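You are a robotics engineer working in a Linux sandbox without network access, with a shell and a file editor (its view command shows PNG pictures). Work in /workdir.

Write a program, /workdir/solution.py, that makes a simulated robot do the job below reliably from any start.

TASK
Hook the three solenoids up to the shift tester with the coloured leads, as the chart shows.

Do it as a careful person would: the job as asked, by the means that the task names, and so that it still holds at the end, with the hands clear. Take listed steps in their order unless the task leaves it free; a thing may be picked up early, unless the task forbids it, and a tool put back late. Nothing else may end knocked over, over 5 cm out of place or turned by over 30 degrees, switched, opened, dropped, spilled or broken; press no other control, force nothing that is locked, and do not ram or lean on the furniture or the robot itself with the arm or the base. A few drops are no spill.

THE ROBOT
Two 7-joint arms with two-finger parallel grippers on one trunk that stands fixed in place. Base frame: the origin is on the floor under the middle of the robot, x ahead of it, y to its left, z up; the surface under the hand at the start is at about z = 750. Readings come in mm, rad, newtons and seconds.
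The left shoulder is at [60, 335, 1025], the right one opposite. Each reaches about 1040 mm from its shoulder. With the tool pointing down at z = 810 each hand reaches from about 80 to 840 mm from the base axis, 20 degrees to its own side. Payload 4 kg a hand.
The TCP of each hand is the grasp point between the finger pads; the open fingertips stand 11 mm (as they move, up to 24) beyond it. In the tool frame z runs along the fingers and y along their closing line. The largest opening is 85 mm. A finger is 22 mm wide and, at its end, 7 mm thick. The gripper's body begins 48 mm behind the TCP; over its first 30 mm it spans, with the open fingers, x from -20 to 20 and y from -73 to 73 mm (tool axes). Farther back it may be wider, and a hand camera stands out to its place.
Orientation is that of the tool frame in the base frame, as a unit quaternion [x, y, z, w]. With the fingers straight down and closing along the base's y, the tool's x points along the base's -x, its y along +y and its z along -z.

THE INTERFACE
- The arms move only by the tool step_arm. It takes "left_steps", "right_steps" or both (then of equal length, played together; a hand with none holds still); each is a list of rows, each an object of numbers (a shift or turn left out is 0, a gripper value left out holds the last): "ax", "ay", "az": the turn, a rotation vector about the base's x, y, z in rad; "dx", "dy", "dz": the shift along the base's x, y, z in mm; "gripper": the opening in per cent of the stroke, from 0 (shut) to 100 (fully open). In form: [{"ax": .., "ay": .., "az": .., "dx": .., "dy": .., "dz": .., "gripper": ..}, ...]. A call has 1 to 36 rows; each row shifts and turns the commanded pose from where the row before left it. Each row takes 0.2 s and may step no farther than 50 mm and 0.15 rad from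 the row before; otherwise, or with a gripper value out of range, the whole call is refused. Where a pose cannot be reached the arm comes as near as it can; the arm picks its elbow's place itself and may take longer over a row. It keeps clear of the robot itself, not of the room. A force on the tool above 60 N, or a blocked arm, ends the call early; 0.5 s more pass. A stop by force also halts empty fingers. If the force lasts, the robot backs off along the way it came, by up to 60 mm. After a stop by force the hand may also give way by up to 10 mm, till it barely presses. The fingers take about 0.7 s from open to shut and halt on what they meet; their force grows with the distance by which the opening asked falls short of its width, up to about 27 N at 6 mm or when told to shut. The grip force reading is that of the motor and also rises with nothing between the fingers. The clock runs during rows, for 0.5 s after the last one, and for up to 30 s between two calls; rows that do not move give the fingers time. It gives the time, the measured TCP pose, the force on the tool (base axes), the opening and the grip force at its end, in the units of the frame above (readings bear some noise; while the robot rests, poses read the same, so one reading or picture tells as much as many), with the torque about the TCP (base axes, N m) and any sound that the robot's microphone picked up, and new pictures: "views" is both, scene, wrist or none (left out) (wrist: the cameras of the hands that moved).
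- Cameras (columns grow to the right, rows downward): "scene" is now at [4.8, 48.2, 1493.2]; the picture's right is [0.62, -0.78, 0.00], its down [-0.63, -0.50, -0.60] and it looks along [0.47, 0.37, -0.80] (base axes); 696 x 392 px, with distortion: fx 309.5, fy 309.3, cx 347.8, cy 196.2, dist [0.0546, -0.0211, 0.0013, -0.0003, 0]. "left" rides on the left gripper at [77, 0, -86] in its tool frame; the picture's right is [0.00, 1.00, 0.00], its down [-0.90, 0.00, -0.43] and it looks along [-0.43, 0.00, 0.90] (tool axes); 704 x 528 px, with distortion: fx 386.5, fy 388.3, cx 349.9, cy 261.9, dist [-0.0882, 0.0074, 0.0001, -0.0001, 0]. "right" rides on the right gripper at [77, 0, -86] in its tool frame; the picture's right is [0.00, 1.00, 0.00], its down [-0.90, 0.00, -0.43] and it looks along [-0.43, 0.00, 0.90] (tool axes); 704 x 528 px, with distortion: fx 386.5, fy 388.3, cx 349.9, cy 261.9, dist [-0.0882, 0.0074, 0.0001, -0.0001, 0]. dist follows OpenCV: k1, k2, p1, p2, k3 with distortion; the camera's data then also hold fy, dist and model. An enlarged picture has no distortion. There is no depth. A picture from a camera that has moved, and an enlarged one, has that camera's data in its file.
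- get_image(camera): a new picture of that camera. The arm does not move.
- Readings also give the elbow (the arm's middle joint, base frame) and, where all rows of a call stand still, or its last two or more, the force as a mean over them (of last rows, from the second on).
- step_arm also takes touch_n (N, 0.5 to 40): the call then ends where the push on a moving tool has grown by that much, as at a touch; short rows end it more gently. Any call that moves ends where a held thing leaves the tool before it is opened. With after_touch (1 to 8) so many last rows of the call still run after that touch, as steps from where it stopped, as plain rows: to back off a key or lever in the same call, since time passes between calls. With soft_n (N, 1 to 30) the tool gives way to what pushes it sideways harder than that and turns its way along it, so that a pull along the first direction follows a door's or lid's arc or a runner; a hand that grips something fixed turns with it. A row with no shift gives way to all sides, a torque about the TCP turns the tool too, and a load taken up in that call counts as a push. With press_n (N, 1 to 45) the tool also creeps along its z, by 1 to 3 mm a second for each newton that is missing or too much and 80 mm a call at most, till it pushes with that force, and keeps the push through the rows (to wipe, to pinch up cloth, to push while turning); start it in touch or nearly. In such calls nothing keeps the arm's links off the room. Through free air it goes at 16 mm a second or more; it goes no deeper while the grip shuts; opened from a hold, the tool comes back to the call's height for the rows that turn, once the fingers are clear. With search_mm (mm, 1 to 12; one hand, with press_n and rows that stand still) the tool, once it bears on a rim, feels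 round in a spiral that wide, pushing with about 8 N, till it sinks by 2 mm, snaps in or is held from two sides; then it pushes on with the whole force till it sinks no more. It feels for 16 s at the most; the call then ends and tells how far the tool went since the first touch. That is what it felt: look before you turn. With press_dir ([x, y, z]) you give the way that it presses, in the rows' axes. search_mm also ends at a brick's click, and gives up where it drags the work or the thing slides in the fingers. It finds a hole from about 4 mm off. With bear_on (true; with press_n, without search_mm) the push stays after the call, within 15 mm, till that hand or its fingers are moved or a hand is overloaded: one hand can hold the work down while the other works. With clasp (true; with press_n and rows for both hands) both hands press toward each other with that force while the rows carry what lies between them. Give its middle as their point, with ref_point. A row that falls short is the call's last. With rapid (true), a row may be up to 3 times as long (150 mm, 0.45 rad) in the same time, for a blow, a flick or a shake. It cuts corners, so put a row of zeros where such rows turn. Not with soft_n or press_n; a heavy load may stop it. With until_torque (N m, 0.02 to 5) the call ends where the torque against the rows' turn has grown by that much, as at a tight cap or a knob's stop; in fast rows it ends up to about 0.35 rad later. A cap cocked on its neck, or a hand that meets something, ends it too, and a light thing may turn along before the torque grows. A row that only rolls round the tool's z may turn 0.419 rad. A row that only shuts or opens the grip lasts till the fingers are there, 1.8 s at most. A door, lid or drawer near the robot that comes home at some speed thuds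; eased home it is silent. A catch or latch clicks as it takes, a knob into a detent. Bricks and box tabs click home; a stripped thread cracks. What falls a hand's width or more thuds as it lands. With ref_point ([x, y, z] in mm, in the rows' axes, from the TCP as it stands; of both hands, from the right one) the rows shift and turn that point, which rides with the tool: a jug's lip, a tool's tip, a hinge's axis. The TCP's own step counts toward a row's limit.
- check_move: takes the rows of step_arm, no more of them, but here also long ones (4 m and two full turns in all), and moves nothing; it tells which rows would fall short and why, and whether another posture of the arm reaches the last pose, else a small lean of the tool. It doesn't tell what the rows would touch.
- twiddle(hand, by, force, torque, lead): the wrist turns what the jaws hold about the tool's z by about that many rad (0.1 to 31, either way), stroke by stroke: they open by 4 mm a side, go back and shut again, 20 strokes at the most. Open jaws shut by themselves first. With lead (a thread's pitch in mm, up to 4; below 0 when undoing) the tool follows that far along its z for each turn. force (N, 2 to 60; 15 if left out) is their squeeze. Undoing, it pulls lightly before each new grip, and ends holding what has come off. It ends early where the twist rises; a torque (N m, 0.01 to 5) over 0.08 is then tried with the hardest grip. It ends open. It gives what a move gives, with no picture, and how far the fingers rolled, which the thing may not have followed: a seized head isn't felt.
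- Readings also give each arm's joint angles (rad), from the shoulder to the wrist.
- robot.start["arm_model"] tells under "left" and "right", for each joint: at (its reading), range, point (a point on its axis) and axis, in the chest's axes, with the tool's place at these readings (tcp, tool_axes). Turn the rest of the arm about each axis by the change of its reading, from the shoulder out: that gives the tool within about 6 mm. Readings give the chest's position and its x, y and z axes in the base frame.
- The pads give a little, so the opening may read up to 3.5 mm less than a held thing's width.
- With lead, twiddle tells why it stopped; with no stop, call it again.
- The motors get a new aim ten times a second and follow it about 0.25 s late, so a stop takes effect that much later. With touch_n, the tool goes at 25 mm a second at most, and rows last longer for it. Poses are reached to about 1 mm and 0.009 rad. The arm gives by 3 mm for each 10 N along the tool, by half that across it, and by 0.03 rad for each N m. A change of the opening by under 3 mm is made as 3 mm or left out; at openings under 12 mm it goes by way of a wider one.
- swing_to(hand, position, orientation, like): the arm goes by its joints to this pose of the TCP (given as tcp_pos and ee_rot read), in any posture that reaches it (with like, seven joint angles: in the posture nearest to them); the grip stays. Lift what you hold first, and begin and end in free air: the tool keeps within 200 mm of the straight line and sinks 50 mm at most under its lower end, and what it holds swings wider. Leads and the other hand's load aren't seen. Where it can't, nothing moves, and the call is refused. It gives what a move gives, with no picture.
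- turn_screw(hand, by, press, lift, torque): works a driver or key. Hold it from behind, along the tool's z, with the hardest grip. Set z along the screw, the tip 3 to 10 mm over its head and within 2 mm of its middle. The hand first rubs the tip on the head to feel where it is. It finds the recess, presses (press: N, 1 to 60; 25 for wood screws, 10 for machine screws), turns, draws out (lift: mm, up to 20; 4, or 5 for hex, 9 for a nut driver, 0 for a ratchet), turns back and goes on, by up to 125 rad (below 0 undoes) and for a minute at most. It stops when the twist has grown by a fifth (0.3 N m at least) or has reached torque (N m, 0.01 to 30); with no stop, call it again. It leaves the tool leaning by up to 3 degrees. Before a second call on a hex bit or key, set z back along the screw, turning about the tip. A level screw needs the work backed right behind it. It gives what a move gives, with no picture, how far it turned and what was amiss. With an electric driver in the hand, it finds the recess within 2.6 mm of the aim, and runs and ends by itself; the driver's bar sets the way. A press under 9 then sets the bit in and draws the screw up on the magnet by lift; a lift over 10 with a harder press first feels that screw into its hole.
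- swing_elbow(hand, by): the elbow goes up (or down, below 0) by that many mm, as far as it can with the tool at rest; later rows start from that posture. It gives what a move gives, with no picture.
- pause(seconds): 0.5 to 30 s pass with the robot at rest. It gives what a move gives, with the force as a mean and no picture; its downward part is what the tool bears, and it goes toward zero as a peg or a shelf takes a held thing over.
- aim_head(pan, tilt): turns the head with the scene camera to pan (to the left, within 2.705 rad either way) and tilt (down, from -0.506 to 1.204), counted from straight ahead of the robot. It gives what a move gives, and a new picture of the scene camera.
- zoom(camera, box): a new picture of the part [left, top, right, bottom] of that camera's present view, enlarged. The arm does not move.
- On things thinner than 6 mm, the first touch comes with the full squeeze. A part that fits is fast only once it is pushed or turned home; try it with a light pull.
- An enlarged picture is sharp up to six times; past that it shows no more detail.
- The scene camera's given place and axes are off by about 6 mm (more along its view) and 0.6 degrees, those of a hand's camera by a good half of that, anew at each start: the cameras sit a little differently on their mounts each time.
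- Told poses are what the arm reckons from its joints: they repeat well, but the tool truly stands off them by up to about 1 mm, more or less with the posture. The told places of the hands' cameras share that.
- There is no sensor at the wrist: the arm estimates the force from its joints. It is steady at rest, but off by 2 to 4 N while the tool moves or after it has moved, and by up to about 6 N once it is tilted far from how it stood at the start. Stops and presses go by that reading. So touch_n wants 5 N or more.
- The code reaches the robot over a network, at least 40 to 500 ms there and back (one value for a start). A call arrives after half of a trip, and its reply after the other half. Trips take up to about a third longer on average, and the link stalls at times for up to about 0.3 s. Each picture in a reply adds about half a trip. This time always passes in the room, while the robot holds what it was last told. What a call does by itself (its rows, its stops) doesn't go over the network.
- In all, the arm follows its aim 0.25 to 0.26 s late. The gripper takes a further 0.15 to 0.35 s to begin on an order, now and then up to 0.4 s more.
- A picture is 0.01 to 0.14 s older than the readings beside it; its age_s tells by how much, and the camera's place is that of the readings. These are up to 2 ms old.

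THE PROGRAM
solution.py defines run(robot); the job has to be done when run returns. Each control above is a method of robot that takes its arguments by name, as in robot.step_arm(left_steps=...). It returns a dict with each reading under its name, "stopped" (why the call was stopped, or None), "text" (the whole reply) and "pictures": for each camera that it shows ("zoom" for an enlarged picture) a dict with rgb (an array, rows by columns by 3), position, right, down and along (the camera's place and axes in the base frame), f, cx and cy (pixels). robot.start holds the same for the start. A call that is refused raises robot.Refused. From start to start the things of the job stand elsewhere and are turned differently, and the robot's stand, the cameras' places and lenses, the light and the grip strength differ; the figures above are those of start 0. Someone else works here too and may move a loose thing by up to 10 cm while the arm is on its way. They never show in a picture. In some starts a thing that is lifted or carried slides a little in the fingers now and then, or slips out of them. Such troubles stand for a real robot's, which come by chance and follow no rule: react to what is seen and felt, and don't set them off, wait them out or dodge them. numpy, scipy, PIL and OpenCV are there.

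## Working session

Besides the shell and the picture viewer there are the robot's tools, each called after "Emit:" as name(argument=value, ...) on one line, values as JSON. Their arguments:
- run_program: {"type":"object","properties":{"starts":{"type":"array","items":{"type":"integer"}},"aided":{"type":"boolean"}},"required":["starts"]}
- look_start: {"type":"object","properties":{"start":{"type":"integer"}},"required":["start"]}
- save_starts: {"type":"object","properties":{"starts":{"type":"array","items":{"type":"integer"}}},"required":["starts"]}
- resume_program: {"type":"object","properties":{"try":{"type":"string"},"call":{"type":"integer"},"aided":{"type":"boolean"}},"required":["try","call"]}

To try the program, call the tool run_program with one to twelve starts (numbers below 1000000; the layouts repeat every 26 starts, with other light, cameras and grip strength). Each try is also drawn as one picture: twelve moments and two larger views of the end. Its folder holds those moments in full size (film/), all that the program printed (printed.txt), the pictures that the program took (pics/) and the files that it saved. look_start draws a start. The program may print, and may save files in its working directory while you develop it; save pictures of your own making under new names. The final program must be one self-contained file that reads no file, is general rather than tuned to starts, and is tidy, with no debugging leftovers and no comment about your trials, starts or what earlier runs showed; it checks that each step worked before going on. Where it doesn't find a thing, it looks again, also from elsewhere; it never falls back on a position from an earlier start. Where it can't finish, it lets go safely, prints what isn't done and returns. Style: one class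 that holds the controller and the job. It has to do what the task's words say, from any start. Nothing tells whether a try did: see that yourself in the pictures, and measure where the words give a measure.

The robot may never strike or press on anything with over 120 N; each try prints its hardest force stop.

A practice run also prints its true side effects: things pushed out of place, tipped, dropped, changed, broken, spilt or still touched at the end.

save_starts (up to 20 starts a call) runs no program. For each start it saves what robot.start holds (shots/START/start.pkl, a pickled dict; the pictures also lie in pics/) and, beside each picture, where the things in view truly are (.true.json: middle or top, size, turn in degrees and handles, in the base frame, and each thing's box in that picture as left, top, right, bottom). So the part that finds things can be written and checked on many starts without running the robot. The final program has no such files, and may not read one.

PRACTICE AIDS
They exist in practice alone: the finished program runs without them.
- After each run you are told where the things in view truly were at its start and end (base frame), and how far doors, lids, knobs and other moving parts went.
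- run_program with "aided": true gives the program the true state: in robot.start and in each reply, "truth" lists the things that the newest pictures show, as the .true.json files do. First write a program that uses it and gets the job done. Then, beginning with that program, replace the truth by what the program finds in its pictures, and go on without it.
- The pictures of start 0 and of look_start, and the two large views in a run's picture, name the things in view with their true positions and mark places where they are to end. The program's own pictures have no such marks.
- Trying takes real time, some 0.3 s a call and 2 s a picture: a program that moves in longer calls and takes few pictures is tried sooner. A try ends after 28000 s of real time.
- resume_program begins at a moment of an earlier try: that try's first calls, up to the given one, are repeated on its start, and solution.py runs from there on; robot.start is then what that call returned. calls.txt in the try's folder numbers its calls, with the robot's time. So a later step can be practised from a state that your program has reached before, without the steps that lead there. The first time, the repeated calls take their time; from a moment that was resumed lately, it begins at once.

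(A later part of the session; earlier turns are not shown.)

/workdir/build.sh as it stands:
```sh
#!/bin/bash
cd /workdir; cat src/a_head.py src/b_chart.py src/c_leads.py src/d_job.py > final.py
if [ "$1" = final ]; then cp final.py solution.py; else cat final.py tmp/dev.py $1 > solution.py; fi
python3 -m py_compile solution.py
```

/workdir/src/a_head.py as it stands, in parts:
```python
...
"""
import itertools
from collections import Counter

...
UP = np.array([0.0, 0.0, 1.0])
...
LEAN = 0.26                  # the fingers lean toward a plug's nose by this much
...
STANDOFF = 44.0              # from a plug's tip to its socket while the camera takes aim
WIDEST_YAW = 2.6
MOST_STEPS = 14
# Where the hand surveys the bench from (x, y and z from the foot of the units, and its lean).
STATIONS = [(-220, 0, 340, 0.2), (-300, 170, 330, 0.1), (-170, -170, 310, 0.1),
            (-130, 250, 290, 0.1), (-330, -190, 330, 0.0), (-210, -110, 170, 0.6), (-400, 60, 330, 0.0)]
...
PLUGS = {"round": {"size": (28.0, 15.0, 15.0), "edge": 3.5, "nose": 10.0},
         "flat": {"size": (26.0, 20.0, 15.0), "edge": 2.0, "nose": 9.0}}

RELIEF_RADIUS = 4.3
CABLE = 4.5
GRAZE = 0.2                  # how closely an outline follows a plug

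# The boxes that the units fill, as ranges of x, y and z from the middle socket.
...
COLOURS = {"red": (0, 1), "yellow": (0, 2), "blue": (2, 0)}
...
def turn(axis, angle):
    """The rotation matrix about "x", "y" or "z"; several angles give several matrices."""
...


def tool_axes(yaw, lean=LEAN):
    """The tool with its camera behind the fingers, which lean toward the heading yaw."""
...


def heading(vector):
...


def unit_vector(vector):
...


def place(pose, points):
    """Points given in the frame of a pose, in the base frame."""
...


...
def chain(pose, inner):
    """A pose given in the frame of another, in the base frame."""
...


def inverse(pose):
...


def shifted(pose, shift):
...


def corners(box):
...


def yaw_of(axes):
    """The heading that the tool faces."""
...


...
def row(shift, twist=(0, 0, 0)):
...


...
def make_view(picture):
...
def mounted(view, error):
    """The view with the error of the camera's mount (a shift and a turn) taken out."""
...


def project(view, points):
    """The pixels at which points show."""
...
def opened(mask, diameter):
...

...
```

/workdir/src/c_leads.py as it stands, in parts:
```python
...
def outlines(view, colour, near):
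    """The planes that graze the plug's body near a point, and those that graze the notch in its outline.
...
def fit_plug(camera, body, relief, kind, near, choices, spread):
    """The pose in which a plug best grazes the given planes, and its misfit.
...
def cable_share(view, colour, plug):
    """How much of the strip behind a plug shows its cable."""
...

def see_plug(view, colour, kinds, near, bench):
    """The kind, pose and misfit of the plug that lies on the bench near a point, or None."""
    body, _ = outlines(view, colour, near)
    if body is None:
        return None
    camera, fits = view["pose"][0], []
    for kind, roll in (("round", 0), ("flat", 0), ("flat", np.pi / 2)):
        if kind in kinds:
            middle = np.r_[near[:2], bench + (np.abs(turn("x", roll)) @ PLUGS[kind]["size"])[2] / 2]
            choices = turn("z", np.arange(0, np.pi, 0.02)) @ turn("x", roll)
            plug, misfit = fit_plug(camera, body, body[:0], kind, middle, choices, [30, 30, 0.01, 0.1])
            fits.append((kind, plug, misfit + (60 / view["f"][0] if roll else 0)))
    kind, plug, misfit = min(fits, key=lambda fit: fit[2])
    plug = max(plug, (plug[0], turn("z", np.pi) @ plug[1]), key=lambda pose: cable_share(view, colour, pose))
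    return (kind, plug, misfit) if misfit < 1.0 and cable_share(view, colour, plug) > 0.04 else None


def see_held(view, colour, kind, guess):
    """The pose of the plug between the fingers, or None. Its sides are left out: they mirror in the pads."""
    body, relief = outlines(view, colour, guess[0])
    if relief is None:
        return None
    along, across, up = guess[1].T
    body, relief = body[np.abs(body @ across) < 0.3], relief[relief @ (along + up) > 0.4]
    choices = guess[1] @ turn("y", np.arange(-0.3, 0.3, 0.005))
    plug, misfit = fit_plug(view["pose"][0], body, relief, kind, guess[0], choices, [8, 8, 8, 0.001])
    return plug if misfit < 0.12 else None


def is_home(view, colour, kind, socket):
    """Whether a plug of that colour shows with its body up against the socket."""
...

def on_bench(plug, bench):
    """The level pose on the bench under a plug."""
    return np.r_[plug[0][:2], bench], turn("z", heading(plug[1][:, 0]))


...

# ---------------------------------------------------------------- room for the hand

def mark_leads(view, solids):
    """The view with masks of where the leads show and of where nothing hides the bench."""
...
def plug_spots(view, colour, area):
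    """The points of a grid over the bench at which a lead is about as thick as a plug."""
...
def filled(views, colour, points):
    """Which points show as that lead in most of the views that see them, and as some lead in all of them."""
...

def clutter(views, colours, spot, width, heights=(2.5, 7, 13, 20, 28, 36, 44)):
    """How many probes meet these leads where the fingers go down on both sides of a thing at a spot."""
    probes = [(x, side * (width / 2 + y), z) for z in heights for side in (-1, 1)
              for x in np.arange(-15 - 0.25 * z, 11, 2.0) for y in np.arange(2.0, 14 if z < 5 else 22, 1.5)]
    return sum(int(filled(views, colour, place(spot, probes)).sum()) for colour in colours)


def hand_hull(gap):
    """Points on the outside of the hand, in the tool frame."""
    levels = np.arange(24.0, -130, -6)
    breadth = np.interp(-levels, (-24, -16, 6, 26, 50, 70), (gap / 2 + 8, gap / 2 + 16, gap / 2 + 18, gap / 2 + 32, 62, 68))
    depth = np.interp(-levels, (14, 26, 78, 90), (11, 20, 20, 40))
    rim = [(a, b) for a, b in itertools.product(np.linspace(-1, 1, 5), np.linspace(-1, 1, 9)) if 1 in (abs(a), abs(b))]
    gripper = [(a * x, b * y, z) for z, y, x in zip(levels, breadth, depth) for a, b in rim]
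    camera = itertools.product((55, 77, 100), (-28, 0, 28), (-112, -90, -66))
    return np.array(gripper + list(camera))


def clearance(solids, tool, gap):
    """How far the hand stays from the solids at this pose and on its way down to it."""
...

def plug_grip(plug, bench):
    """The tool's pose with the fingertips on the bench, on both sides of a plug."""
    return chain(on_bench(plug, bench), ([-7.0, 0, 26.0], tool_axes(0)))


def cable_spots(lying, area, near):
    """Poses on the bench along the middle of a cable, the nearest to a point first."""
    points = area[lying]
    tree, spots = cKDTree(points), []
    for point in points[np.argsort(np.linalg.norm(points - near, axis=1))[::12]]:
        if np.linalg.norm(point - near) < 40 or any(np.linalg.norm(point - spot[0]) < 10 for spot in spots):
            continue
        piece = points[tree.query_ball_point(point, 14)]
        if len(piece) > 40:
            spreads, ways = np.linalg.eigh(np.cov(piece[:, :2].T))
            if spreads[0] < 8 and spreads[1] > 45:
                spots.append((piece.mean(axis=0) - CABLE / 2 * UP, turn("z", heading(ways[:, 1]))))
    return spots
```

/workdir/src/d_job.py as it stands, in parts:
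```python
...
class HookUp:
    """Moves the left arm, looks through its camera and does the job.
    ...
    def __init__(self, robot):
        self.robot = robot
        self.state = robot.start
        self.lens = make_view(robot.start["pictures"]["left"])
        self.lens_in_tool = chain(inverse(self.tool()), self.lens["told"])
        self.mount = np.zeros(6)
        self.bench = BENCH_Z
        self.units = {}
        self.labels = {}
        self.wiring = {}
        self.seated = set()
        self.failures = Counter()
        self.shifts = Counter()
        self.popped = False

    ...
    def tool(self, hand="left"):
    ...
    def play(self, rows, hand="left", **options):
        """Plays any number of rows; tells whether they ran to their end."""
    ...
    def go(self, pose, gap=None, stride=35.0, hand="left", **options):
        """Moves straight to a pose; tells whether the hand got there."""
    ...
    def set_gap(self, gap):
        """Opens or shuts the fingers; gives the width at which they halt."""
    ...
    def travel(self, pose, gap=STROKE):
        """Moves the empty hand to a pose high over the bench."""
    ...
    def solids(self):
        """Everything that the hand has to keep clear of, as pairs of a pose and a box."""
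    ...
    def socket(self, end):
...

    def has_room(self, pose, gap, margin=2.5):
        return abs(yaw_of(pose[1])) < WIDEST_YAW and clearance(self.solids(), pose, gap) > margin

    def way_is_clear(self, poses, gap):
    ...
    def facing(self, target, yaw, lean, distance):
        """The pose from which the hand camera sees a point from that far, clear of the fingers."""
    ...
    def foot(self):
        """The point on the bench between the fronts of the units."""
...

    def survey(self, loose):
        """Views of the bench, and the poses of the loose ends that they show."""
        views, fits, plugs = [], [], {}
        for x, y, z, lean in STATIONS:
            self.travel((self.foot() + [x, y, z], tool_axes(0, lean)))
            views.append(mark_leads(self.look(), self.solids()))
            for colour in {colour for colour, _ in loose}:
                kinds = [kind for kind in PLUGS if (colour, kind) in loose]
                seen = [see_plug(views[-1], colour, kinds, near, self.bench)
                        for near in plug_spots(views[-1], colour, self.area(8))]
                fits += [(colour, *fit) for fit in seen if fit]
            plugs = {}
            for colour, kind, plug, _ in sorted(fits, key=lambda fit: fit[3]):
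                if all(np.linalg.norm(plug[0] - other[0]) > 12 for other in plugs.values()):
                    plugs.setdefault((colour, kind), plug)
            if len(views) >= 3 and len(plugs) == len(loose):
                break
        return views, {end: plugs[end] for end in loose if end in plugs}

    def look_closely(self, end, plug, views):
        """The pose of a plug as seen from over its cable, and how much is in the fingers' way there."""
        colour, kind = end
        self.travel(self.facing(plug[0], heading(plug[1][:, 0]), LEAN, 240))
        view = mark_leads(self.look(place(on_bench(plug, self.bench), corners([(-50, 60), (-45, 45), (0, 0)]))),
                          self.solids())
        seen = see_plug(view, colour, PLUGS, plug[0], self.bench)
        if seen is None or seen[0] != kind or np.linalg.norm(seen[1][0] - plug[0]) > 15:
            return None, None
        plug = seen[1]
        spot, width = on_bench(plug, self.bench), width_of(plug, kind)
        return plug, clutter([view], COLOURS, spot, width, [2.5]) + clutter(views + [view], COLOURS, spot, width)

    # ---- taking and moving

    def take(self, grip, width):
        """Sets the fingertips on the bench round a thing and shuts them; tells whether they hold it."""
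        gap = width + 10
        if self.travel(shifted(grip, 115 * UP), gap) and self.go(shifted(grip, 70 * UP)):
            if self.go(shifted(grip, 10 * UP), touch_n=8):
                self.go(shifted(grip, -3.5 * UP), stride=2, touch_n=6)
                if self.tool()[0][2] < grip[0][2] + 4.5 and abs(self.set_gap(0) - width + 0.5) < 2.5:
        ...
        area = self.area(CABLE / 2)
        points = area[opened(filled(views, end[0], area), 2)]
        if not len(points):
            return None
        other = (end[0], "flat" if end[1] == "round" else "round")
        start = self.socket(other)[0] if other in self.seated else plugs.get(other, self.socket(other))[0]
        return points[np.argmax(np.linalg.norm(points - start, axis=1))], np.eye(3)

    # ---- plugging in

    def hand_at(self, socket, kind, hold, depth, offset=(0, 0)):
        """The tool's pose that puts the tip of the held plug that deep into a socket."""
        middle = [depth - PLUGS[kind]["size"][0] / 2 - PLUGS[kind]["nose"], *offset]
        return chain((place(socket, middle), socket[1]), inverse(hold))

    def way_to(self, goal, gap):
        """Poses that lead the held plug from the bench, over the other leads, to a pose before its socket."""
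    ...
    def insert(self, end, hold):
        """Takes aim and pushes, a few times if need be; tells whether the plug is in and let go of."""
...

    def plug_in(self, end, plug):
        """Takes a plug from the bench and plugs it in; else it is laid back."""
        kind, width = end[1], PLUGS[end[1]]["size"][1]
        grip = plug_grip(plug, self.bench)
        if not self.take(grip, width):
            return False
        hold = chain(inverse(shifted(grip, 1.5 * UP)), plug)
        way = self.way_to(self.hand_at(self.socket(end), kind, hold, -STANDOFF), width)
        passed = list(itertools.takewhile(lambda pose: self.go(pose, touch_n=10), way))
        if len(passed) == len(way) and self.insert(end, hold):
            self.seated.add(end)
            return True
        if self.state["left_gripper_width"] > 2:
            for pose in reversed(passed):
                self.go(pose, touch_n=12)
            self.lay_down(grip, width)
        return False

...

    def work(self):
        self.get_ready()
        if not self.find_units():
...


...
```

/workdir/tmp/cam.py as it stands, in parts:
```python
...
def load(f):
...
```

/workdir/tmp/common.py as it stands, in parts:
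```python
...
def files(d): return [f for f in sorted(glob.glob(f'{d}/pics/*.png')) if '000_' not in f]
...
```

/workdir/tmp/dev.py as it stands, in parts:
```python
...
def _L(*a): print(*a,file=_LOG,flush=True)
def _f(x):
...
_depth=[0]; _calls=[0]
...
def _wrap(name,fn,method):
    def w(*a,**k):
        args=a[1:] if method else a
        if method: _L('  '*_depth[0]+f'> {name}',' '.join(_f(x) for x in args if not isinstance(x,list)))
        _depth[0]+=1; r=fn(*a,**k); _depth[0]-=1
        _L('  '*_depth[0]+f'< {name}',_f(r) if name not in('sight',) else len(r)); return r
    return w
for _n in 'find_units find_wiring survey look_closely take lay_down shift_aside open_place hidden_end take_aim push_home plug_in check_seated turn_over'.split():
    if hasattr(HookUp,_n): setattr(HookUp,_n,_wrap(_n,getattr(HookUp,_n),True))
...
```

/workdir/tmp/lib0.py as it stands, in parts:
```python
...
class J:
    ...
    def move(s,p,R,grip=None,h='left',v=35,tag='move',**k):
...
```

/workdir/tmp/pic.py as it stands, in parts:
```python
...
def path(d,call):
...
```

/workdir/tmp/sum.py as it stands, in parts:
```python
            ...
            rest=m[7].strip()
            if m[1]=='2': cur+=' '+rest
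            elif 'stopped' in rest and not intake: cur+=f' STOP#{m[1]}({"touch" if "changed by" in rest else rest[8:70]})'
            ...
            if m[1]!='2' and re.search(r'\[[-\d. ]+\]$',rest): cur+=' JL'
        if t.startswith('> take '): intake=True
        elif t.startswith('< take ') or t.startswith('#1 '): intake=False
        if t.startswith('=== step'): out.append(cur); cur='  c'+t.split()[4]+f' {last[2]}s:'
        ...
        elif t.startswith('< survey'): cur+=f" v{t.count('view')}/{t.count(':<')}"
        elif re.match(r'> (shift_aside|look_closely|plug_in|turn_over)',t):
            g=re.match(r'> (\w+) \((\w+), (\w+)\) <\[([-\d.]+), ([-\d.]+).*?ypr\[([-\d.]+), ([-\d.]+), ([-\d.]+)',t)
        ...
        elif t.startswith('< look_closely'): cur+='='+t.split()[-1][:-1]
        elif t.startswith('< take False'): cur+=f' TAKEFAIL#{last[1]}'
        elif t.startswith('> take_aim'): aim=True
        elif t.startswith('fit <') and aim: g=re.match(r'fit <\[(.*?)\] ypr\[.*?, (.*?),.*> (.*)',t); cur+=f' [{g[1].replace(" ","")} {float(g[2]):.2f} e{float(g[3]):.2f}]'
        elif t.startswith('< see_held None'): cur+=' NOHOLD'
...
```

Emit:
run_program(starts=[20,11,8], aided=true)

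```text
start 20: the program ran to its end; ended at 256 s after 159 calls; force stops 0; side effects: none; picture: runs/015_start20/film.png
truly, at the start (base frame, mm): red test lead middle [674.0, 270.0, 754.0]; red round-pin plug middle [638.0, 478.0, 757.0], turned 13.0 degrees; red flat connector middle [701.0, 62.0, 757.0], turned -172.0 degrees; yellow test lead middle [555.0, 225.0, 753.0]; yellow round-pin plug middle [533.0, 435.0, 757.0], turned 6.0 degrees; yellow flat connector middle [577.0, 16.0, 757.0], turned -174.0 degrees; blue test lead middle [635.0, 370.0, 754.0]; blue round-pin plug middle [584.0, 573.0, 757.0], turned 15.0 degrees; blue flat connector middle [677.0, 165.0, 757.0], turned -172.0 degrees; scored rotor middle [620.0, -130.0, 787.0], turned -90.0 degrees; flange nut middle [600.0, -260.0, 801.0], turned -90.0 degrees
truly, at the end (base frame, mm): red test lead middle [674.0, 270.0, 754.0]; red round-pin plug middle [638.0, 478.0, 757.0], turned 13.0 degrees; red flat connector middle [701.0, 62.0, 757.0], turned -172.0 degrees; yellow test lead middle [611.0, 311.0, 776.0]; yellow round-pin plug middle [696.0, 445.0, 798.0], turned -90.0 degrees; yellow flat connector middle [695.0, 170.0, 798.0], turned -90.0 degrees; blue test lead middle [635.0, 370.0, 754.0]; blue round-pin plug middle [584.0, 573.0, 757.0], turned 15.0 degrees; blue flat connector middle [677.0, 165.0, 757.0], turned -172.0 degrees; pump cover middle [600.0, -310.0, 799.0], turned -90.0 degrees; new rotor middle [600.0, -310.0, 796.0], turned -90.0 degrees; flange nut middle [600.0, -260.0, 801.0], turned -90.0 degrees; scored rotor middle [620.0, -130.0, 787.0], turned -90.0 degrees
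('yellow', 'flat') (0, 30, 0) 4 F [-0.7 -1.2  3.9] [-4.2 -0.3  3.9] moved [-4.45 23.14] 0.14
('yellow', 'flat') (30, 0, 0) 4 F [-0.6  0.9  5.7] [-2.5  5.2  5.4] moved [18.66  0.82] 0.02
('yellow', 'flat') (0, -30, 0) 8 F [0.3 1.  3.1] [4.6 2.1 4.3] moved [ -1.69 -19.16] -0.09
z 782.5 w 20.0 22.5
('yellow', 'flat') True
('yellow', 'round') (0, 30, 0) 4 F [1.1 0.5 4. ] [ 1.7 -1.7  3.7] moved [ 1.69 24.1 ] 0.23
('yellow', 'round') (30, 0, 0) 4 F [-1.6  1.2  3.1] [-2.2 -0.8  2.4] moved [20.6   0.71] 0.07
('yellow', 'round') (0, -30, 0) 8 F [ 0.6 -0.4  5.4] [-0.6 -0.3  3.7] moved [  0.81 -18.23] -0.02
z 782.6 w 15.2 22.4
('yellow', 'round') True

start 11: the program ran to its end; ended at 249 s after 153 calls; force stops 0; side effects: none; picture: runs/015_start11/film.png
truly, at the start (base frame, mm): red test lead middle [623.0, 291.0, 754.0]; red round-pin plug middle [583.0, 497.0, 757.0], turned 10.0 degrees; red flat connector middle [659.0, 85.0, 757.0], turned -173.0 degrees; yellow test lead middle [465.0, 379.0, 753.0]; yellow round-pin plug middle [466.0, 590.0, 757.0], turned 0.0 degrees; yellow flat connector middle [464.0, 168.0, 757.0], turned 180.0 degrees; blue test lead middle [628.0, 390.0, 753.0]; blue round-pin plug middle [625.0, 600.0, 757.0], turned 0.0 degrees; blue flat connector middle [615.0, 182.0, 757.0], turned 175.0 degrees; pump cover middle [550.0, -310.0, 799.0], turned -90.0 degrees; scrap tray middle [570.0, -510.0, 766.0], turned -90.0 degrees; new rotor middle [550.0, -310.0, 796.0], turned -90.0 degrees; flange nut middle [550.0, -260.0, 801.0], turned -90.0 degrees; leaflet middle [809.0, -310.0, 883.0], turned -90.0 degrees; scored rotor middle [570.0, -130.0, 787.0], turned -90.0 degrees
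truly, at the end (base frame, mm): red test lead middle [623.0, 291.0, 754.0]; red round-pin plug middle [583.0, 497.0, 757.0], turned 10.0 degrees; red flat connector middle [659.0, 85.0, 757.0], turned -173.0 degrees; yellow test lead middle [561.0, 312.0, 776.0]; yellow round-pin plug middle [646.0, 445.0, 798.0], turned -90.0 degrees; yellow flat connector middle [645.0, 170.0, 798.0], turned -91.0 degrees; blue test lead middle [628.0, 390.0, 753.0]; blue round-pin plug middle [625.0, 600.0, 757.0], turned 0.0 degrees; blue flat connector middle [615.0, 182.0, 757.0], turned 175.0 degrees; pump cover middle [550.0, -310.0, 799.0], turned -90.0 degrees; new rotor middle [550.0, -310.0, 796.0], turned -90.0 degrees; flange nut middle [550.0, -260.0, 801.0], turned -90.0 degrees; scored rotor middle [570.0, -130.0, 787.0], turned -90.0 degrees; scrap tray middle [570.0, -510.0, 766.0], turned -90.0 degrees
('yellow', 'flat') (0, 30, 0) 4 F [-0.4 -0.3  2.1] [-0.5 -0.1  3.9] moved [-2.32 24.18] 0.15
('yellow', 'flat') (30, 0, 0) 4 F [-0.4 -1.6  2.6] [-0.2  1.7  3.1] moved [15.25  1.15] 0.02
('yellow', 'flat') (0, -30, 0) 8 F [-0.7  0.1  4.4] [4.  0.  4.4] moved [ -1.36 -24.04] -0.1
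z 780.7 w 19.9 38.0
('yellow', 'flat') True
('yellow', 'round') (0, 30, 0) 4 F [-1.2 -1.3  2.3] [ 0.6 -0.2  5.1] moved [-2.35 19.33] 0.15
('yellow', 'round') (30, 0, 0) 4 F [-1.2  0.   3.1] [ 1.4 -1.8  3.7] moved [ 1.33 -2.5 ] 0.05
('yellow', 'round') (0, -30, 0) 8 F [-0.9 -0.6  4.5] [2.1 0.7 3.4] moved [ -0.43 -15.81] -0.12
z 781.1 w 15.2 37.5
('yellow', 'round') True

start 8: the program ran to its end; ended at 248 s after 159 calls; force stops 0; side effects: none; picture: runs/015_start8/film.png
truly, at the start (base frame, mm): red test lead middle [655.0, 427.0, 753.0]; red round-pin plug middle [627.0, 634.0, 757.0], turned 7.0 degrees; red flat connector middle [683.0, 220.0, 757.0], turned -178.0 degrees; yellow test lead middle [487.0, 413.0, 753.0]; yellow round-pin plug middle [517.0, 621.0, 757.0], turned -8.0 degrees; yellow flat connector middle [457.0, 205.0, 757.0], turned 172.0 degrees; blue test lead middle [692.0, 452.0, 754.0]; blue round-pin plug middle [732.0, 658.0, 757.0], turned -2.0 degrees; blue flat connector middle [610.0, 261.0, 757.0], turned 151.0 degrees; scored rotor middle [620.0, -130.0, 787.0], turned -90.0 degrees; flange nut middle [600.0, -260.0, 801.0], turned -90.0 degrees
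truly, at the end (base frame, mm): red test lead middle [655.0, 427.0, 753.0]; red flat connector middle [683.0, 220.0, 757.0], turned -178.0 degrees; yellow test lead middle [611.0, 311.0, 776.0]; yellow round-pin plug middle [695.0, 445.0, 798.0], turned -90.0 degrees; yellow flat connector middle [695.0, 170.0, 798.0], turned -90.0 degrees; blue test lead middle [692.0, 452.0, 754.0]; blue round-pin plug middle [732.0, 658.0, 757.0], turned -2.0 degrees; blue flat connector middle [610.0, 261.0, 757.0], turned 151.0 degrees; pump cover middle [600.0, -310.0, 799.0], turned -90.0 degrees; new rotor middle [600.0, -310.0, 796.0], turned -90.0 degrees; flange nut middle [600.0, -260.0, 801.0], turned -90.0 degrees
('yellow', 'flat') (0, 30, 0) 4 F [-2.3  0.2  3.7] [-3.9  2.   3.3] moved [-2.03 24.57] 0.08
('yellow', 'flat') (30, 0, 0) 4 F [0.6 0.2 4.4] [1.7 2.2 3.9] moved [12.98  0.68] 0.03
('yellow', 'flat') (0, -30, 0) 8 F [-1.7  0.6  4.5] [2.4 0.7 5.4] moved [ -1.63 -21.03] -0.09
z 782.2 w 20.0 29.3
('yellow', 'flat') True
('yellow', 'round') (0, 30, 0) 4 F [-0.2 -0.6  1. ] [2.  0.1 5.8] moved [-1.87 20.7 ] 0.16
('yellow', 'round') (30, 0, 0) 4 F [-1.8  1.2  2.9] [ 0.5 -1.1  0.2] moved [ 2.48 -1.97] 0.05
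('yellow', 'round') (0, -30, 0) 8 F [ 0.5 -0.3  4.3] [0.1 0.3 3.4] moved [ -2.96 -17.21] -0.1
z 781.9 w 14.7 29.7
('yellow', 'round') True
```

```bash
cd /workdir; for s in 20 11 8; do grep -E "^ *fit|socket|snap|push_home (True|False)" runs/015_start$s/log.txt | cut -c1-120; done; awk '/> push_home/,/< push_home/' runs/015_start20/log.txt | cut -c1-90 | sed -n '9,24p'
```

```text
    fit <[-1.2, -1.5, 0.1] ypr[0.0, 0.0, 0.0]> 0.027
  socket 0.94 [-0.   -0.01 -0.08]
  #78 133s p[691.3, 170.0, 823.1] F[-13.3, 0.1, -0.7] w20.0/22.8  heard: snap
< push_home True
    fit <[2.0, -0.8, 0.0] ypr[0.0, -0.005, -0.0]> 0.03
  socket 0.96 [-0.    0.1   0.31]
  #148 239s p[688.7, 445.1, 823.8] F[-14.1, -0.8, 1.2] w14.8/23.1  heard: snap
< push_home True
    fit <[-0.0, 1.1, 0.6] ypr[0.0, -0.01, -0.0]> 0.03
  socket 0.97 [-0.   -0.27  0.23]
  #78 136s p[639.0, 170.6, 821.4] F[-9.4, 0.6, 1.4] w19.9/38.0  heard: snap
< push_home True
    fit <[0.2, -1.0, 0.1] ypr[0.0, -0.005, 0.0]> 0.029
  socket 0.96 [ 0.    0.09 -0.39]
  #140 229s p[639.1, 445.6, 822.1] F[-9.4, -0.7, -0.8] w14.8/38.1  heard: snap
< push_home True
    fit <[-0.6, 0.7, 0.6] ypr[0.0, 0.0, 0.0]> 0.027
  socket 0.94 [-0.    0.55  0.15]
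  #78 127s p[689.7, 170.3, 823.1] F[-11.5, -0.3, 1.6] w20.0/30.0  heard: snap
< push_home True
    fit <[0.1, -0.3, -0.1] ypr[0.0, 0.0, 0.0]> 0.03
  socket 0.96 [-0.    0.57  0.06]
  #140 214s p[689.0, 445.1, 822.7] F[-8.0, -2.4, -0.5] w14.7/29.5  heard: snap
< push_home True
  #72 127s p[684.6, 169.8, 823.1] F[-9.2, -0.4, -0.4] w20.0/22.6 
  #73 128s p[685.4, 170.1, 823.2] F[-9.5, -0.3, 0.6] w20.0/22.5 
  #74 129s p[686.2, 169.9, 823.0] F[-12.0, 0.7, 1.9] w20.0/23.0 
  #75 130s p[686.3, 169.9, 823.0] F[-13.1, 1.1, 1.7] w20.0/23.1 
  #76 131s p[686.9, 169.8, 823.4] F[-15.5, 1.0, 2.2] w20.0/22.4 
  #77 132s p[687.3, 169.8, 823.5] F[-17.5, 0.6, 3.2] w20.0/22.8 
  #78 133s p[691.3, 170.0, 823.1] F[-13.3, 0.1, -0.7] w20.0/22.8  heard: snap
  #79 134s p[691.1, 170.1, 822.9] F[-3.8, -2.6, -2.0] w20.0/23.2 
< push_home True
> push_home <[710.6, 444.1, 798.6] ypr[0.0, 0.0, 0.0]> round <[-2.1, -0.6, 26.4] ypr[-3.13
  #134 226s p[670.2, 444.6, 823.0] F[-2.1, -1.0, -0.3] w14.8/22.7 
  #135 227s p[673.8, 444.7, 823.9] F[-1.7, -2.0, -0.3] w14.8/23.0 
  #136 228s p[676.5, 444.8, 824.6] F[-1.7, -1.3, 0.1] w14.8/23.0 
  #137 229s p[677.5, 444.6, 824.1] F[-1.4, -1.0, 0.8] w14.8/22.6 
  #138 230s p[678.8, 444.8, 824.0] F[-0.8, -1.0, 0.4] w14.8/22.5 
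  #139 231s p[680.2, 444.9, 823.7] F[-3.7, -1.6, -0.9] w14.8/22.8 
```

```bash
cd /workdir && cp -r src tmp/src_v2 && python3 - <<'E'
p='src/a_head.py'; s=open(p).read()
s=s.replace('MOST_STEPS = 14','MOST_STEPS = 16')
s=s.replace('WIDEST_YAW','''FINGER = 24.0                # how far the nearly shut fingers reach beyond the TCP
DEEP, SHALLOW = 19.5, 25.0   # the TCP's height over a plug's middle; a shallow grip stays above lying cables
WIDEST_YAW''')
s=s.replace('''RELIEF_RADIUS = 4.3
''','''RELIEF_RADIUS, RELIEF_LENGTH = 4.3, 16.0
''')
open(p,'w').write(s)

p='src/c_leads.py'; s=open(p).read()
a=s.index('def see_plug('); b=s.index('def see_held(')
s=s[:a]+'''def see_plug(view, colour, kinds, near, bench, roll_step=np.pi / 2):
    """The kind, pose and misfit of the plug that lies on the bench near a point, or None."""
    body, _ = outlines(view, colour, near)
    if body is None:
        return None
    camera, fits = view["pose"][0], []
    for kind, roll in itertools.product(kinds, np.arange(-np.pi / 2, 1.5, roll_step)):
        if kind == "flat" or abs(roll) < 0.8:
            middle = np.r_[near[:2], bench + extent(turn("x", roll), kind, UP) / 2]
            choices = turn("z", np.arange(0, np.pi, 0.02)) @ turn("x", roll)
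            plug, misfit = fit_plug(camera, body, body[:0], kind, middle, choices, [30, 30, 0.01, 0.1])
            fits.append((kind, plug, misfit + min(abs(roll), 0.6) * 100 / view["f"][0]))
    kind, plug, misfit = min(fits, key=lambda fit: fit[2])
    plug = max(plug, (plug[0], turn("z", np.pi) @ plug[1]), key=lambda pose: cable_share(view, colour, pose))
    return (kind, plug, misfit) if misfit < 1.0 and cable_share(view, colour, plug) > 0.04 else None


'''+s[b:]
a=s.index('def on_bench('); b=s.index('# ---------------------------------------------------------------- room')
s=s[:a]+'''def extent(axes, kind, way):
    """How far the body of a plug with these axes extends along a direction."""
    edges = 2 * PLUGS[kind]["edge"]
    return np.abs(way @ axes) @ np.subtract(PLUGS[kind]["size"], edges) + edges


def roll_of(plug):
    return np.arctan2(plug[1][2, 1], plug[1][2, 2])


def on_bench(plug, bench):
    """The level pose on the bench under a plug."""
    return np.r_[plug[0][:2], bench], turn("z", heading(plug[1][:, 0]))


def plug_solids(plug, kind):
    """The boxes that a loose plug fills: its body with the nose, and its strain relief."""
    level = on_bench(plug, plug[0][2])
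    x, y, z = (extent(plug[1], kind, way) / 2 for way in level[1].T)
    relief = (-RELIEF_RADIUS, RELIEF_RADIUS)
    return [(level, ((-x, x + PLUGS[kind]["nose"] / 2), (-y, y), (-z, z))),
            (level, ((-x - RELIEF_LENGTH, -x), relief, relief))]


def plug_grip(plug, height):
    """The tool's pose with the fingers on both sides of a plug; they follow its roll part of the way."""
    axes = turn("z", heading(plug[1][:, 0])) @ turn("x", np.clip(roll_of(plug), -0.4, 0.4))
    return chain((plug[0], axes), ([-7.0, 0, height], tool_axes(0)))


'''+s[b:]
a=s.index('def clutter('); b=s.index('def hand_hull(')
s=s[:a]+'''def clutter(views, own, spot, width, heights):
    """How many probes meet other leads where the fingers go down round a thing at a spot."""
    probes = np.array([(x, y, z) for z in heights for x in np.arange(-15 - 0.25 * z, 11, 2.5)
                       for y in np.arange(-width / 2 - 14, width / 2 + 14.1, 2.0)])
    return sum(int(filled(views, colour, place(spot, probes)).sum()) for colour in COLOURS if colour != own)


'''+s[b:]
a=s.index('def plug_grip(plug, bench)'); b=s.index('def cable_spots(')
s=s[:a]+s[b:]
s=s.replace("levels = np.arange(24.0, -130, -6)","levels = np.arange(FINGER, -130, -6)")
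s=s.replace('def hand_hull(gap)','@functools.cache\ndef hand_hull(gap)')
open(p,'w').write(s)
p='src/a_head.py'; s=open(p).read()
s=s.replace('import itertools\n','import functools\nimport itertools\n')
s=s.replace('CABLE = 4.5\n','CABLE = 4.5\nLYING, HANGING = (2.5,), (20, 26, 32, 38, 44)   # the heights at which to look for cables\n')
open(p,'w').write(s)

p='src/d_job.py'; s=open(p).read()
s=s.replace('''        self.seated = set()
''','''        self.seated = set()
        self.views = []
        self.plugs = {}
''',1)
s=s.replace('''    def has_room(self, pose, gap, margin=2.5):
        return abs(yaw_of(pose[1])) < WIDEST_YAW and clearance(self.solids(), pose, gap) > margin
''','''    def neighbours(self, end=None):
        """The solids of the loose plugs, but for that of one end."""
        return [solid for other, plug in self.plugs.items() if other != end for solid in plug_solids(plug, other[1])]

    def has_room(self, pose, gap, margin=2.5):
        return abs(yaw_of(pose[1])) < WIDEST_YAW and clearance(self.solids(), pose, gap) > margin
''')
a=s.index('    def survey(self'); b=s.index('    # ---- plugging in')
s=s[:a]+'''    def survey(self, loose):
        """Takes views of the bench till they show the loose ends, and notes how these lie."""
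        self.views, fits = [], []
        for x, y, z, lean in STATIONS:
            self.travel((self.foot() + [x, y, z], tool_axes(0, lean)))
            view = mark_leads(self.look(), self.solids())
            self.views.append(view)
            for colour in {colour for colour, _ in loose}:
                kinds = [kind for kind in PLUGS if (colour, kind) in loose]
                seen = [see_plug(view, colour, kinds, near, self.bench) for near in plug_spots(view, colour, self.area(8))]
                fits += [(colour, *fit) for fit in seen if fit]
            self.plugs = {}
            for colour, kind, plug, _ in sorted(fits, key=lambda fit: fit[3]):
                if all(np.linalg.norm(plug[0] - other[0]) > 12 for other in self.plugs.values()):
                    self.plugs.setdefault((colour, kind), plug)
            if len(self.views) >= 3 and len(self.plugs) == len(loose):
                return

    def look_closely(self, end):
        """Looks at a plug from over its cable and notes how it lies; gives the view, or None if it isn't there."""
        colour, kind = end
        plug = self.plugs[end]
        self.travel(self.facing(plug[0], np.clip(heading(plug[1][:, 0]), -2.4, 2.4), LEAN, 240))
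        view = self.look(place(on_bench(plug, self.bench), corners([(-50, 60), (-45, 45), (0, 0)])))
        seen = see_plug(view, colour, PLUGS, plug[0], self.bench, np.pi / 16)
        if seen is None or seen[0] != kind or np.linalg.norm(seen[1][0] - plug[0]) > 15:
            return None
        self.plugs[end] = seen[1]
        return mark_leads(view, self.solids())

    def hidden_end(self, end):
        """A guess at an end that wasn't made out: where its cable gets farthest from the other end."""
        area = self.area(CABLE / 2)
        points = area[opened(filled(self.views, end[0], area), 2)]
        if not len(points):
            return None
        other = (end[0], "flat" if end[1] == "round" else "round")
        start = self.plugs.get(other, self.socket(other))[0]
        return points[np.argmax(np.linalg.norm(points - start, axis=1))], np.eye(3)

    def is_cramped(self, end, plug):
        """Whether the units or the plugs in them leave the hand no room to take a plug."""
        return not self.has_room(plug_grip(plug, SHALLOW), PLUGS[end[1]]["size"][1] + 10)

    def crowding(self, end, plug, spare=0.0):
        """How badly the other leads' plugs and hanging cables are in the way of a grip on a plug."""
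        width = PLUGS[end[1]]["size"][1]
        lack = spare - clearance(self.neighbours(end), plug_grip(plug, SHALLOW), width + 10)
        return 5 * max(lack, 0) + np.sqrt(clutter(self.views, end[0], on_bench(plug, self.bench), width + spare, HANGING))

    def drawback(self, end, plug):
        """How bad a place would be for a loose plug."""
        x, y, _ = plug[0] - self.foot()
        amiss = [min(x + 105, 270 - abs(y)), x + 20, 350 - plug[0][0], abs(y) - 350, 100 * (abs(heading(plug[1][:, 0])) - 2.1)]
        amiss += [np.linalg.norm(plug[0] - place(self.socket(other), [-70, 0, 0])) - 320
                  for other in self.seated if other[0] == end[0]]
        return 2 * np.maximum(amiss, 0).sum() + self.crowding(end, plug, 8.0)

    # ---- taking and moving

    def set_down_at(self, pose, gap, slack):
        """Lowers the fingers to a pose till they touch; tells whether they got to within the slack of it."""
        if self.travel(shifted(pose, 115 * UP), gap) and self.go(shifted(pose, 65 * UP)):
            if self.go(shifted(pose, 11 * UP), touch_n=8):
                self.go(pose, stride=2.5, touch_n=6)
        return np.linalg.norm(self.tool()[0] - pose[0]) < slack

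    def take(self, grip, width, slack):
        """Sets the fingers down round a thing and shuts them; tells whether they hold it."""
        if self.set_down_at(grip, width + 10, slack) and abs(self.set_gap(0) - width + 0.5) < 2.5:
            return True
        self.set_gap(width + 10)
        return False

    def lay_down(self, grip, width):
        """Lowers what the fingers hold, and opens them so wide that it can't stay wedged between them."""
        self.go(shifted(grip, 1.5 * UP), stride=10, touch_n=6)
        gaps = [gap for gap in (width + 25, width + 16) if self.has_room(self.tool(), gap)]
        self.set_gap(max(gaps, default=width + 9))

    def cable_grips(self, end, plug):
        """Poses in which the fingers have room to take a lead's cable, the nearest to its plug first."""
        area = self.area(CABLE / 2)
        for spot in cable_spots(filled(self.views, end[0], area), area, plug[0]):
            for way in (spot[1][:, 0], -spot[1][:, 0]):
                grip = (spot[0] + FINGER * UP, tool_axes(heading(way), 0))
                if (self.has_room(grip, CABLE + 10) and clearance(self.neighbours(), grip, CABLE + 10) > 0
                        and clutter(self.views, end[0], spot, CABLE, LYING + HANGING) == 0):
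                    yield grip
                    break

    def open_place(self, end, plug, grip):
        """Where to move a grip on the cable, so that the plug comes to lie free; None if it can't move."""
        arm = plug[0] - grip[0]
        toward = unit_vector(arm * [1, 1, 0])
        follows = np.clip(1.25 - arm @ toward / 200, 0.3, 1)
        tethers = [place(self.socket(other), [-70, 0, 0]) for other in self.seated if other[0] == end[0]]
        options = []
        for length, way, twist in itertools.product((50, 75, 100, 130, 160), np.arange(12) * np.pi / 6,
                                                    (0, 0.8, -0.8) if follows > 0.9 else (0,)):
            shift, turned = turn("z", way)[:, 0] * length, turn("z", twist)
            drawn = toward * min(shift @ toward, 0)
            moved = (grip[0] + turned @ arm + drawn + follows * (shift - drawn), turned @ plug[1])
            goal = (grip[0] + shift, turned @ grip[1])
            strain = sum(max(np.linalg.norm(goal[0] - tether) + arm @ toward - 320, 0) for tether in tethers)
            options.append((0.2 * length + 15 * abs(twist) + 2 * strain + self.drawback(end, moved), goal))
        for _, goal in sorted(options, key=lambda option: option[0])[:20]:
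            if self.way_is_clear([grip, goal], CABLE + 10):
                return goal
        return None

    def shift_aside(self, end):
        """Takes a lead by its cable and moves it into the open; tells whether there was a grip to try."""
        plug = self.plugs.get(end) or self.hidden_end(end)
        if plug is None:
            return False
        first = 2 * (self.shifts[end] % 3)
        for grip in itertools.islice(self.cable_grips(end, plug), first, first + 3):
            goal = self.open_place(end, plug, grip)
            if goal is None:
                continue
            if self.take(shifted(grip, -3.5 * UP), CABLE, slack=7):
                if self.go(shifted(grip, 40 * UP), touch_n=10):
                    self.go(shifted(goal, 40 * UP), touch_n=10)
                position, axes = self.tool()
                self.lay_down((np.r_[position[:2], grip[0][2] + 2], axes), CABLE)
            return True
        return False

    def nudge(self, end):
        """Sets the shut fingers on a plug and slides it toward more room; tells whether there was a way to."""
        if end not in self.plugs or self.look_closely(end) is None:
            return False
        plug = self.plugs[end]
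        top = plug[0] + (extent(plug[1], end[1], UP) / 2 + FINGER) * UP
        options = []
        for way, yaw in itertools.product(np.arange(12) * np.pi / 6, (heading(plug[1][:, 0]), 0.0)):
            shift = turn("z", heading(plug[1][:, 0]) + way)[:, 0] * 40
            start = (top, tool_axes(yaw, 0))
            if self.way_is_clear([start, shifted(start, shift)], 0.0):
                follows = 0.35 + 0.35 * abs(np.sin(way))
                cost = self.drawback(end, shifted(plug, follows * shift)) + self.crowding(end, shifted(plug, shift / 5))
                options.append((cost - 5 * follows + (yaw == 0), start, shift))
        if not options:
            return False
        _, start, shift = min(options, key=lambda option: option[0])
        if self.set_down_at(shifted(start, -4 * UP), 0.0, slack=10):
            self.play([row(-1.2 * UP)] + [row(shift / 12)] * 12)
        return True

    def tip_over(self, end):
        """Pushes a flat connector that stands on its side over onto its face, to each side in turn."""
        spot = on_bench(self.plugs[end], self.bench)
        for side in ((1, -1), (-1, 1))[self.shifts[end] % 2]:
            start, stop = (chain(spot, ([0, side * y, 16.5 + FINGER], tool_axes(0, 0))) for y in (-23, 10))
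            if self.way_is_clear([start, stop], 0.0):
                if self.set_down_at(start, 0.0, slack=3):
                    self.go(stop, stride=3, touch_n=10)
                return

'''+s[b:]
a=s.index('    def plug_in(self'); b=s.index('    def work(self')
s=s[:a]+'''    def plug_in(self, end, height):
        """Takes a plug from the bench and plugs it in; else it is laid back."""
        kind, width = end[1], PLUGS[end[1]]["size"][1]
        grip = plug_grip(self.plugs[end], height)
        if not self.take(grip, width, slack=SHALLOW + 3 - height):
            return False
        hold = inverse(plug_grip((np.zeros(3), np.eye(3)), height + self.tool()[0][2] - grip[0][2]))
        way = self.way_to(self.hand_at(self.socket(end), kind, hold, -STANDOFF), width)
        passed = list(itertools.takewhile(lambda pose: self.go(pose, touch_n=10), way))
        if len(passed) == len(way) and self.insert(end, hold):
            self.seated.add(end)
            return True
        if self.state["left_gripper_width"] > 2:
            for pose in reversed(passed):
                self.go(pose, touch_n=12)
            self.lay_down(grip, width)
        return False

    def check_seated(self):
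        """Looks at the plugs in their sockets, and counts only those as seated that are seen to be home."""
        self.popped = False
        for kind, unit in self.units.items():
            doubtful = {end for end in self.seated if end[1] == kind}
            for yaw, lean in ((0, 0.15), (0.6, 0.0), (-0.6, 0.0)):
                if doubtful:
                    self.travel(self.facing(place(unit, [-14, 0, 0]), heading(unit[1][:, 0]) + yaw, lean, 230))
                    view = self.look(place(unit, corners([(-50, 15), (-70, 70), (0, 0)])))
                    doubtful = {end for end in doubtful if not is_home(view, *end, self.socket(end))}
            self.seated -= doubtful

    # ---- the order of the work

    def rank(self, end):
        """Leads that the others would bury come first, then a lead that is begun, then the inner leads.

        Flat connectors go before round plugs, which fit however the cable is twisted.
        """
        colour, kind = end
        places = [plug[0] - self.foot() for other, plug in self.plugs.items() if other[0] == colour]
        exposed = any(x > -135 and abs(y) < 210 for x, y, _ in places)
        begun = any(other[0] == colour for other in self.seated)
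        span = np.linalg.norm(self.socket((colour, "round"))[0] - self.socket((colour, "flat"))[0])
        return self.failures[end] // 2, not exposed, not begun, kind != "flat", round(span / 20), -self.plugs[end][0][0]

    def make_room(self, end, ways):
        """Tries the ways to free an end, with another one first each time; tells whether one was taken."""
        taken = any(way(end) for way in (ways if self.shifts[end] % 2 == 0 else ways[::-1]))
        self.shifts[end] += 1
        return taken

    def try_end(self, end):
        """Plugs an end in, or lays it flat, unless a close look shows it hemmed in; tells whether it was touched."""
        allowed = 3 + 4 * max(self.shifts[end] - 1, 0)
        if self.is_cramped(end, self.plugs[end]) or self.crowding(end, self.plugs[end]) > allowed + 12:
            return False
        view = self.look_closely(end)
        plug, width = self.plugs[end], PLUGS[end[1]]["size"][1]
        if view is None or self.is_cramped(end, plug) or self.crowding(end, plug) > allowed:
            return False
        if abs(roll_of(plug)) > 0.9:
            self.tip_over(end)
            self.shifts[end] += 1
            return True
        deep = plug_grip(plug, DEEP)
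        free = (abs(roll_of(plug)) < 0.1 and self.has_room(deep, width + 10)
                and clearance(self.neighbours(end), deep, width + 10) > 0
                and clutter([view], end[0], on_bench(plug, self.bench), width, LYING) == 0)
        if not self.plug_in(end, DEEP if free else SHALLOW):
            self.failures[end] += 1
        return True

    def next_step(self):
        """Surveys the bench, then frees one loose end or plugs it in."""
        loose = sorted(set(self.wiring) - self.seated)
        self.survey(loose)
        ends = sorted(self.plugs, key=self.rank)
        for end in ends:
            if self.shifts[end] < 3 and self.is_cramped(end, self.plugs[end]):
                if self.make_room(end, [self.shift_aside, self.nudge]):
                    return
        if any(self.try_end(end) for end in ends if self.failures[end] <= 2 * self.shifts[end] + 1):
            return
        for end in sorted(loose, key=lambda end: self.shifts[end]):
            if self.make_room(end, [self.nudge, self.shift_aside]):
                return

'''+s[b:]
open(p,'w').write(s)
p='tmp/dev.py'; s=open(p).read()
s=s.replace("push_home plug_in check_seated turn_over","push_home plug_in check_seated tip_over nudge try_end")
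s=s.replace("""        if method: _L('  '*_depth[0]+f'> {name}',' '.join(_f(x) for x in args if not isinstance(x,list)))""",
"""        if method: _L('  '*_depth[0]+f'> {name}',' '.join(_f(x) for x in args if not isinstance(x,list)),_f(a[0].plugs.get(args[0])) if name in('shift_aside','nudge','tip_over','plug_in','try_end') else '')""")
s=s.replace("""_f(r) if name not in('sight',) else len(r)); return r""","""_f(r) if name!='survey' else 'view '*len(a[0].views)+_f(a[0].plugs), f'{_f(a[0].plugs[args[0]])} crowd {a[0].crowding(args[0],a[0].plugs[args[0]]):.0f}' if name in('look_closely','try_end') else ''); return r""")
open(p,'w').write(s)
p='tmp/sum.py'; s=open(p).read()
a=s.index("        elif re.match(r'> (shift_aside"); b=s.index("        elif t.startswith('< take False')")
s=s[:a]+'''        elif re.match(r'> (shift_aside|nudge|plug_in|tip_over)|< try_end False',t):
            g=re.search(r'<\\[([-\\d.]+), ([-\\d.]+).*?ypr\\[([-\\d.]+), ([-\\d.]+), ([-\\d.]+)',t)
            if t[0]=='>': e=re.search(r'\\((\\w+), (\\w+)\\)',t); name=e[1][0]+e[2][0].upper()
            cur+=(' skip ' if t[0]=='<' else ' '+t[2:6]+' ')+name+(f'({float(g[1]):.0f},{float(g[2]):.0f},{float(g[3]):.1f}'+(f' roll{float(g[5]):.1f}' if abs(float(g[5]))>.1 else '')+')' if g else '(?)')+('c'+t.split()[-1] if t[0]=='<' else '')+('hi' if ' 25.00 ' in t else '')
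        elif t.startswith('> try_end'): e=re.search(r'\\((\\w+), (\\w+)\\)',t); name=e[1][0]+e[2][0].upper()
        elif t.startswith('< shift_aside False') or t.startswith('< nudge False'): cur+='=no'
        elif t.startswith('< look_closely None'): cur+=' UNSEEN'
        elif t.startswith('> lay_down') or t.startswith('> nudge'): intake=True
        elif t.startswith('< lay_down'): intake=False
'''+s[b:]
s=s.replace("if m[1]=='2': cur+=' '+rest","if m[1]=='2': cur+='' if '-1.0' in rest and '-2.2' in rest else ' '+rest").replace("if t.startswith('> take '): intake=True","if t.startswith(('> take ','> nudge')): intake=True").replace("t.startswith('< take ') or","t.startswith(('< take ','< nudge')) or").replace("            if m[1]!='2' and re.search(r'\\[[-\\d. ]+\\]$',rest): cur+=' JL'\n","")
s=s.replace("""cur+=f' [{g[1].replace(" ","")} {float(g[2]):.2f} e{float(g[3]):.2f}]'""","""cur+=f' [{g[1].replace(" ","")} {float(g[2]):.2f} e{float(g[3]):.2f}]' if max(abs(float(x)) for x in g[1].split(','))>2.2 or abs(float(g[2]))>.08 or float(g[3])>.07 else ''""")
open(p,'w').write(s)
E
./build.sh; cat > tmp/t6.py <<'E'
# offline: replay one step's decisions from a run's pictures:  t6.py run call
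from common import *
import time, pic
d='runs/'+sys.argv[1]; call=int(sys.argv[2])
st=pickle.load(open(f'{d}/state_{call:03d}.pkl','rb'))
class R: start=pickle.load(open(glob.glob('shots/*/start.pkl')[0],'rb'))
J=S.HookUp(R); J.__dict__.update(st)
f0=pic.path(d,call+1)[0]; F=[f for f in files(d) if f>=f0]
nxt=[int(f[-7:-4]) for f in sorted(glob.glob(d+'/state_*.pkl')) if int(f[-7:-4])>call]
if nxt: F=[f for f in F if f<pic.path(d,nxt[0]+1)[0]]
wide=iter([f for f in F if 'left' in f]); Z=[S.mounted(S.make_view(load(f)),J.mount) for f in F if 'zoom' in f]
J.travel=lambda *a:True
def look(points=None):
    if points is None: return S.mounted(S.make_view(load(next(wide))),J.mount)
    return min(Z,key=lambda v:np.linalg.norm(S.project(v,points.mean(0))-[352,264]))
J.look=look
t=time.process_time(); J.survey(sorted(set(J.wiring)-J.seated)); print('survey',round(time.process_time()-t,1))
def sd(g,*a,**k): print('    down',g[0],round(S.yaw_of(g[1]),2)); return True
J.set_down_at=sd; J.take=lambda g,*a,**k: sd(g) and False
J.play=lambda rows,**k: print('    drag',np.sum([[r['dx'],r['dy']] for r in rows],0))
op=J.open_place
def o(*a): r=op(*a); print('    goal',r and (r[0],round(S.yaw_of(r[1]),2))); return r
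J.open_place=o
for e in sorted(J.plugs,key=J.rank):
    p=J.plugs[e]; c0=J.crowding(e,p); t=time.process_time(); v=J.look_closely(e) if Z else None; p=J.plugs[e]
    print(e,p[0],'yaw %.2f roll %.2f'%(S.heading(p[1][:,0]),S.roll_of(p)),'cramped',J.is_cramped(e,p),'crowd %.0f %.0f'%(c0,J.crowding(e,p)),v and S.clutter([v],e[0],S.on_bench(p,J.bench),S.PLUGS[e[1]]['size'][1],S.LYING),round(time.process_time()-t,1))
    if len(sys.argv)>3:
        t=time.process_time(); J.shift_aside(e); Z and J.nudge(e); print('   ',round(time.process_time()-t,1))
E
python3 tmp/t6.py 014_start8 234 1;python3 tmp/t6.py 014_start17 249 1; python3 tmp/t6.py 014_start5 405; python3 tmp/t6.py 014_start0 85;  python3 tmp/t6.py 014_start0 404; python3 tmp/t6.py 014_start5 171; python3 tmp/t6.py 014_start20 133
```

```text
survey 1.1
('blue', 'round') [648.26 541.84 756.94] yaw 0.80 roll 0.00 cramped False crowd 17 16 12 0.3
    down [648.25 541.84 784.44] -0.0
    drag [ 10.92 -38.48]
    1.2
('red', 'round') [620.83 551.77 756.94] yaw 1.16 roll 0.00 cramped False crowd 16 19 10 0.3
    down [620.83 551.76 784.44] 1.16
    drag [-39.75  -4.5 ]
    1.4
survey 1.5
('yellow', 'flat') [534.57 194.   756.7 ] yaw -1.44 roll 0.00 cramped False crowd 19 18 18 0.3
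    down [534.58 193.99 784.2 ] -1.44
    drag [39.67  5.15]
    1.3
('red', 'flat') [512.69 170.12 756.7 ] yaw -1.68 roll 0.00 cramped False crowd 26 25 31 0.4
    down [512.67 170.12 784.2 ] -1.68
    drag [ 16.05 -36.64]
    1.3
survey 0.7
('blue', 'flat') [501.98 127.6  759.35] yaw -0.96 roll -0.39 cramped False crowd 0 0 0 0.2
survey 1.9
('blue', 'flat') [534.36 170.83 757.8 ] yaw -1.44 roll 0.00 cramped False crowd 22 15 0 0.4
('yellow', 'flat') [572.44 181.52 757.8 ] yaw -1.16 roll 0.00 cramped False crowd 8 12 0 0.3
('blue', 'round') [555.08 580.02 757.8 ] yaw 1.10 roll 0.00 cramped False crowd 38 32 24 0.4
('yellow', 'round') [579.34 575.36 757.8 ] yaw 0.94 roll 0.00 cramped False crowd 30 38 28 0.3
('red', 'flat') [491.73 311.13 757.8 ] yaw -1.60 roll 0.00 cramped False crowd 11 11 0 0.3
survey 1.0
('yellow', 'round') [551.95 451.91 757.8 ] yaw 0.84 roll 0.00 cramped False crowd 4 4 17 0.4
survey 2.6
('blue', 'flat') [410.35 -47.95 760.23] yaw -0.98 roll -0.59 cramped False crowd 0 0 0 0.4
('blue', 'round') [531.95 305.07 757.41] yaw 1.16 roll 0.20 cramped False crowd 1 3 10 0.4
('yellow', 'flat') [474.28 228.59 756.71] yaw -1.08 roll 0.00 cramped False crowd 1 1 0 0.4
('red', 'flat') [464.61 142.1  756.71] yaw -2.06 roll 0.00 cramped False crowd 6 7 27 0.4
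survey 2.5
('red', 'flat') [577.17 186.34 757.79] yaw -1.14 roll 0.00 cramped False crowd 12 13 18 0.4
('blue', 'flat') [566.64 281.9  757.79] yaw -1.06 roll 0.00 cramped False crowd 5 4 18 0.4
('yellow', 'flat') [577.35  13.07 757.79] yaw -1.46 roll 0.00 cramped False crowd 0 0 0 0.4
('yellow', 'round') [502.91 428.9  757.79] yaw 1.84 roll 0.00 cramped False crowd 0 0 None 0.1
```

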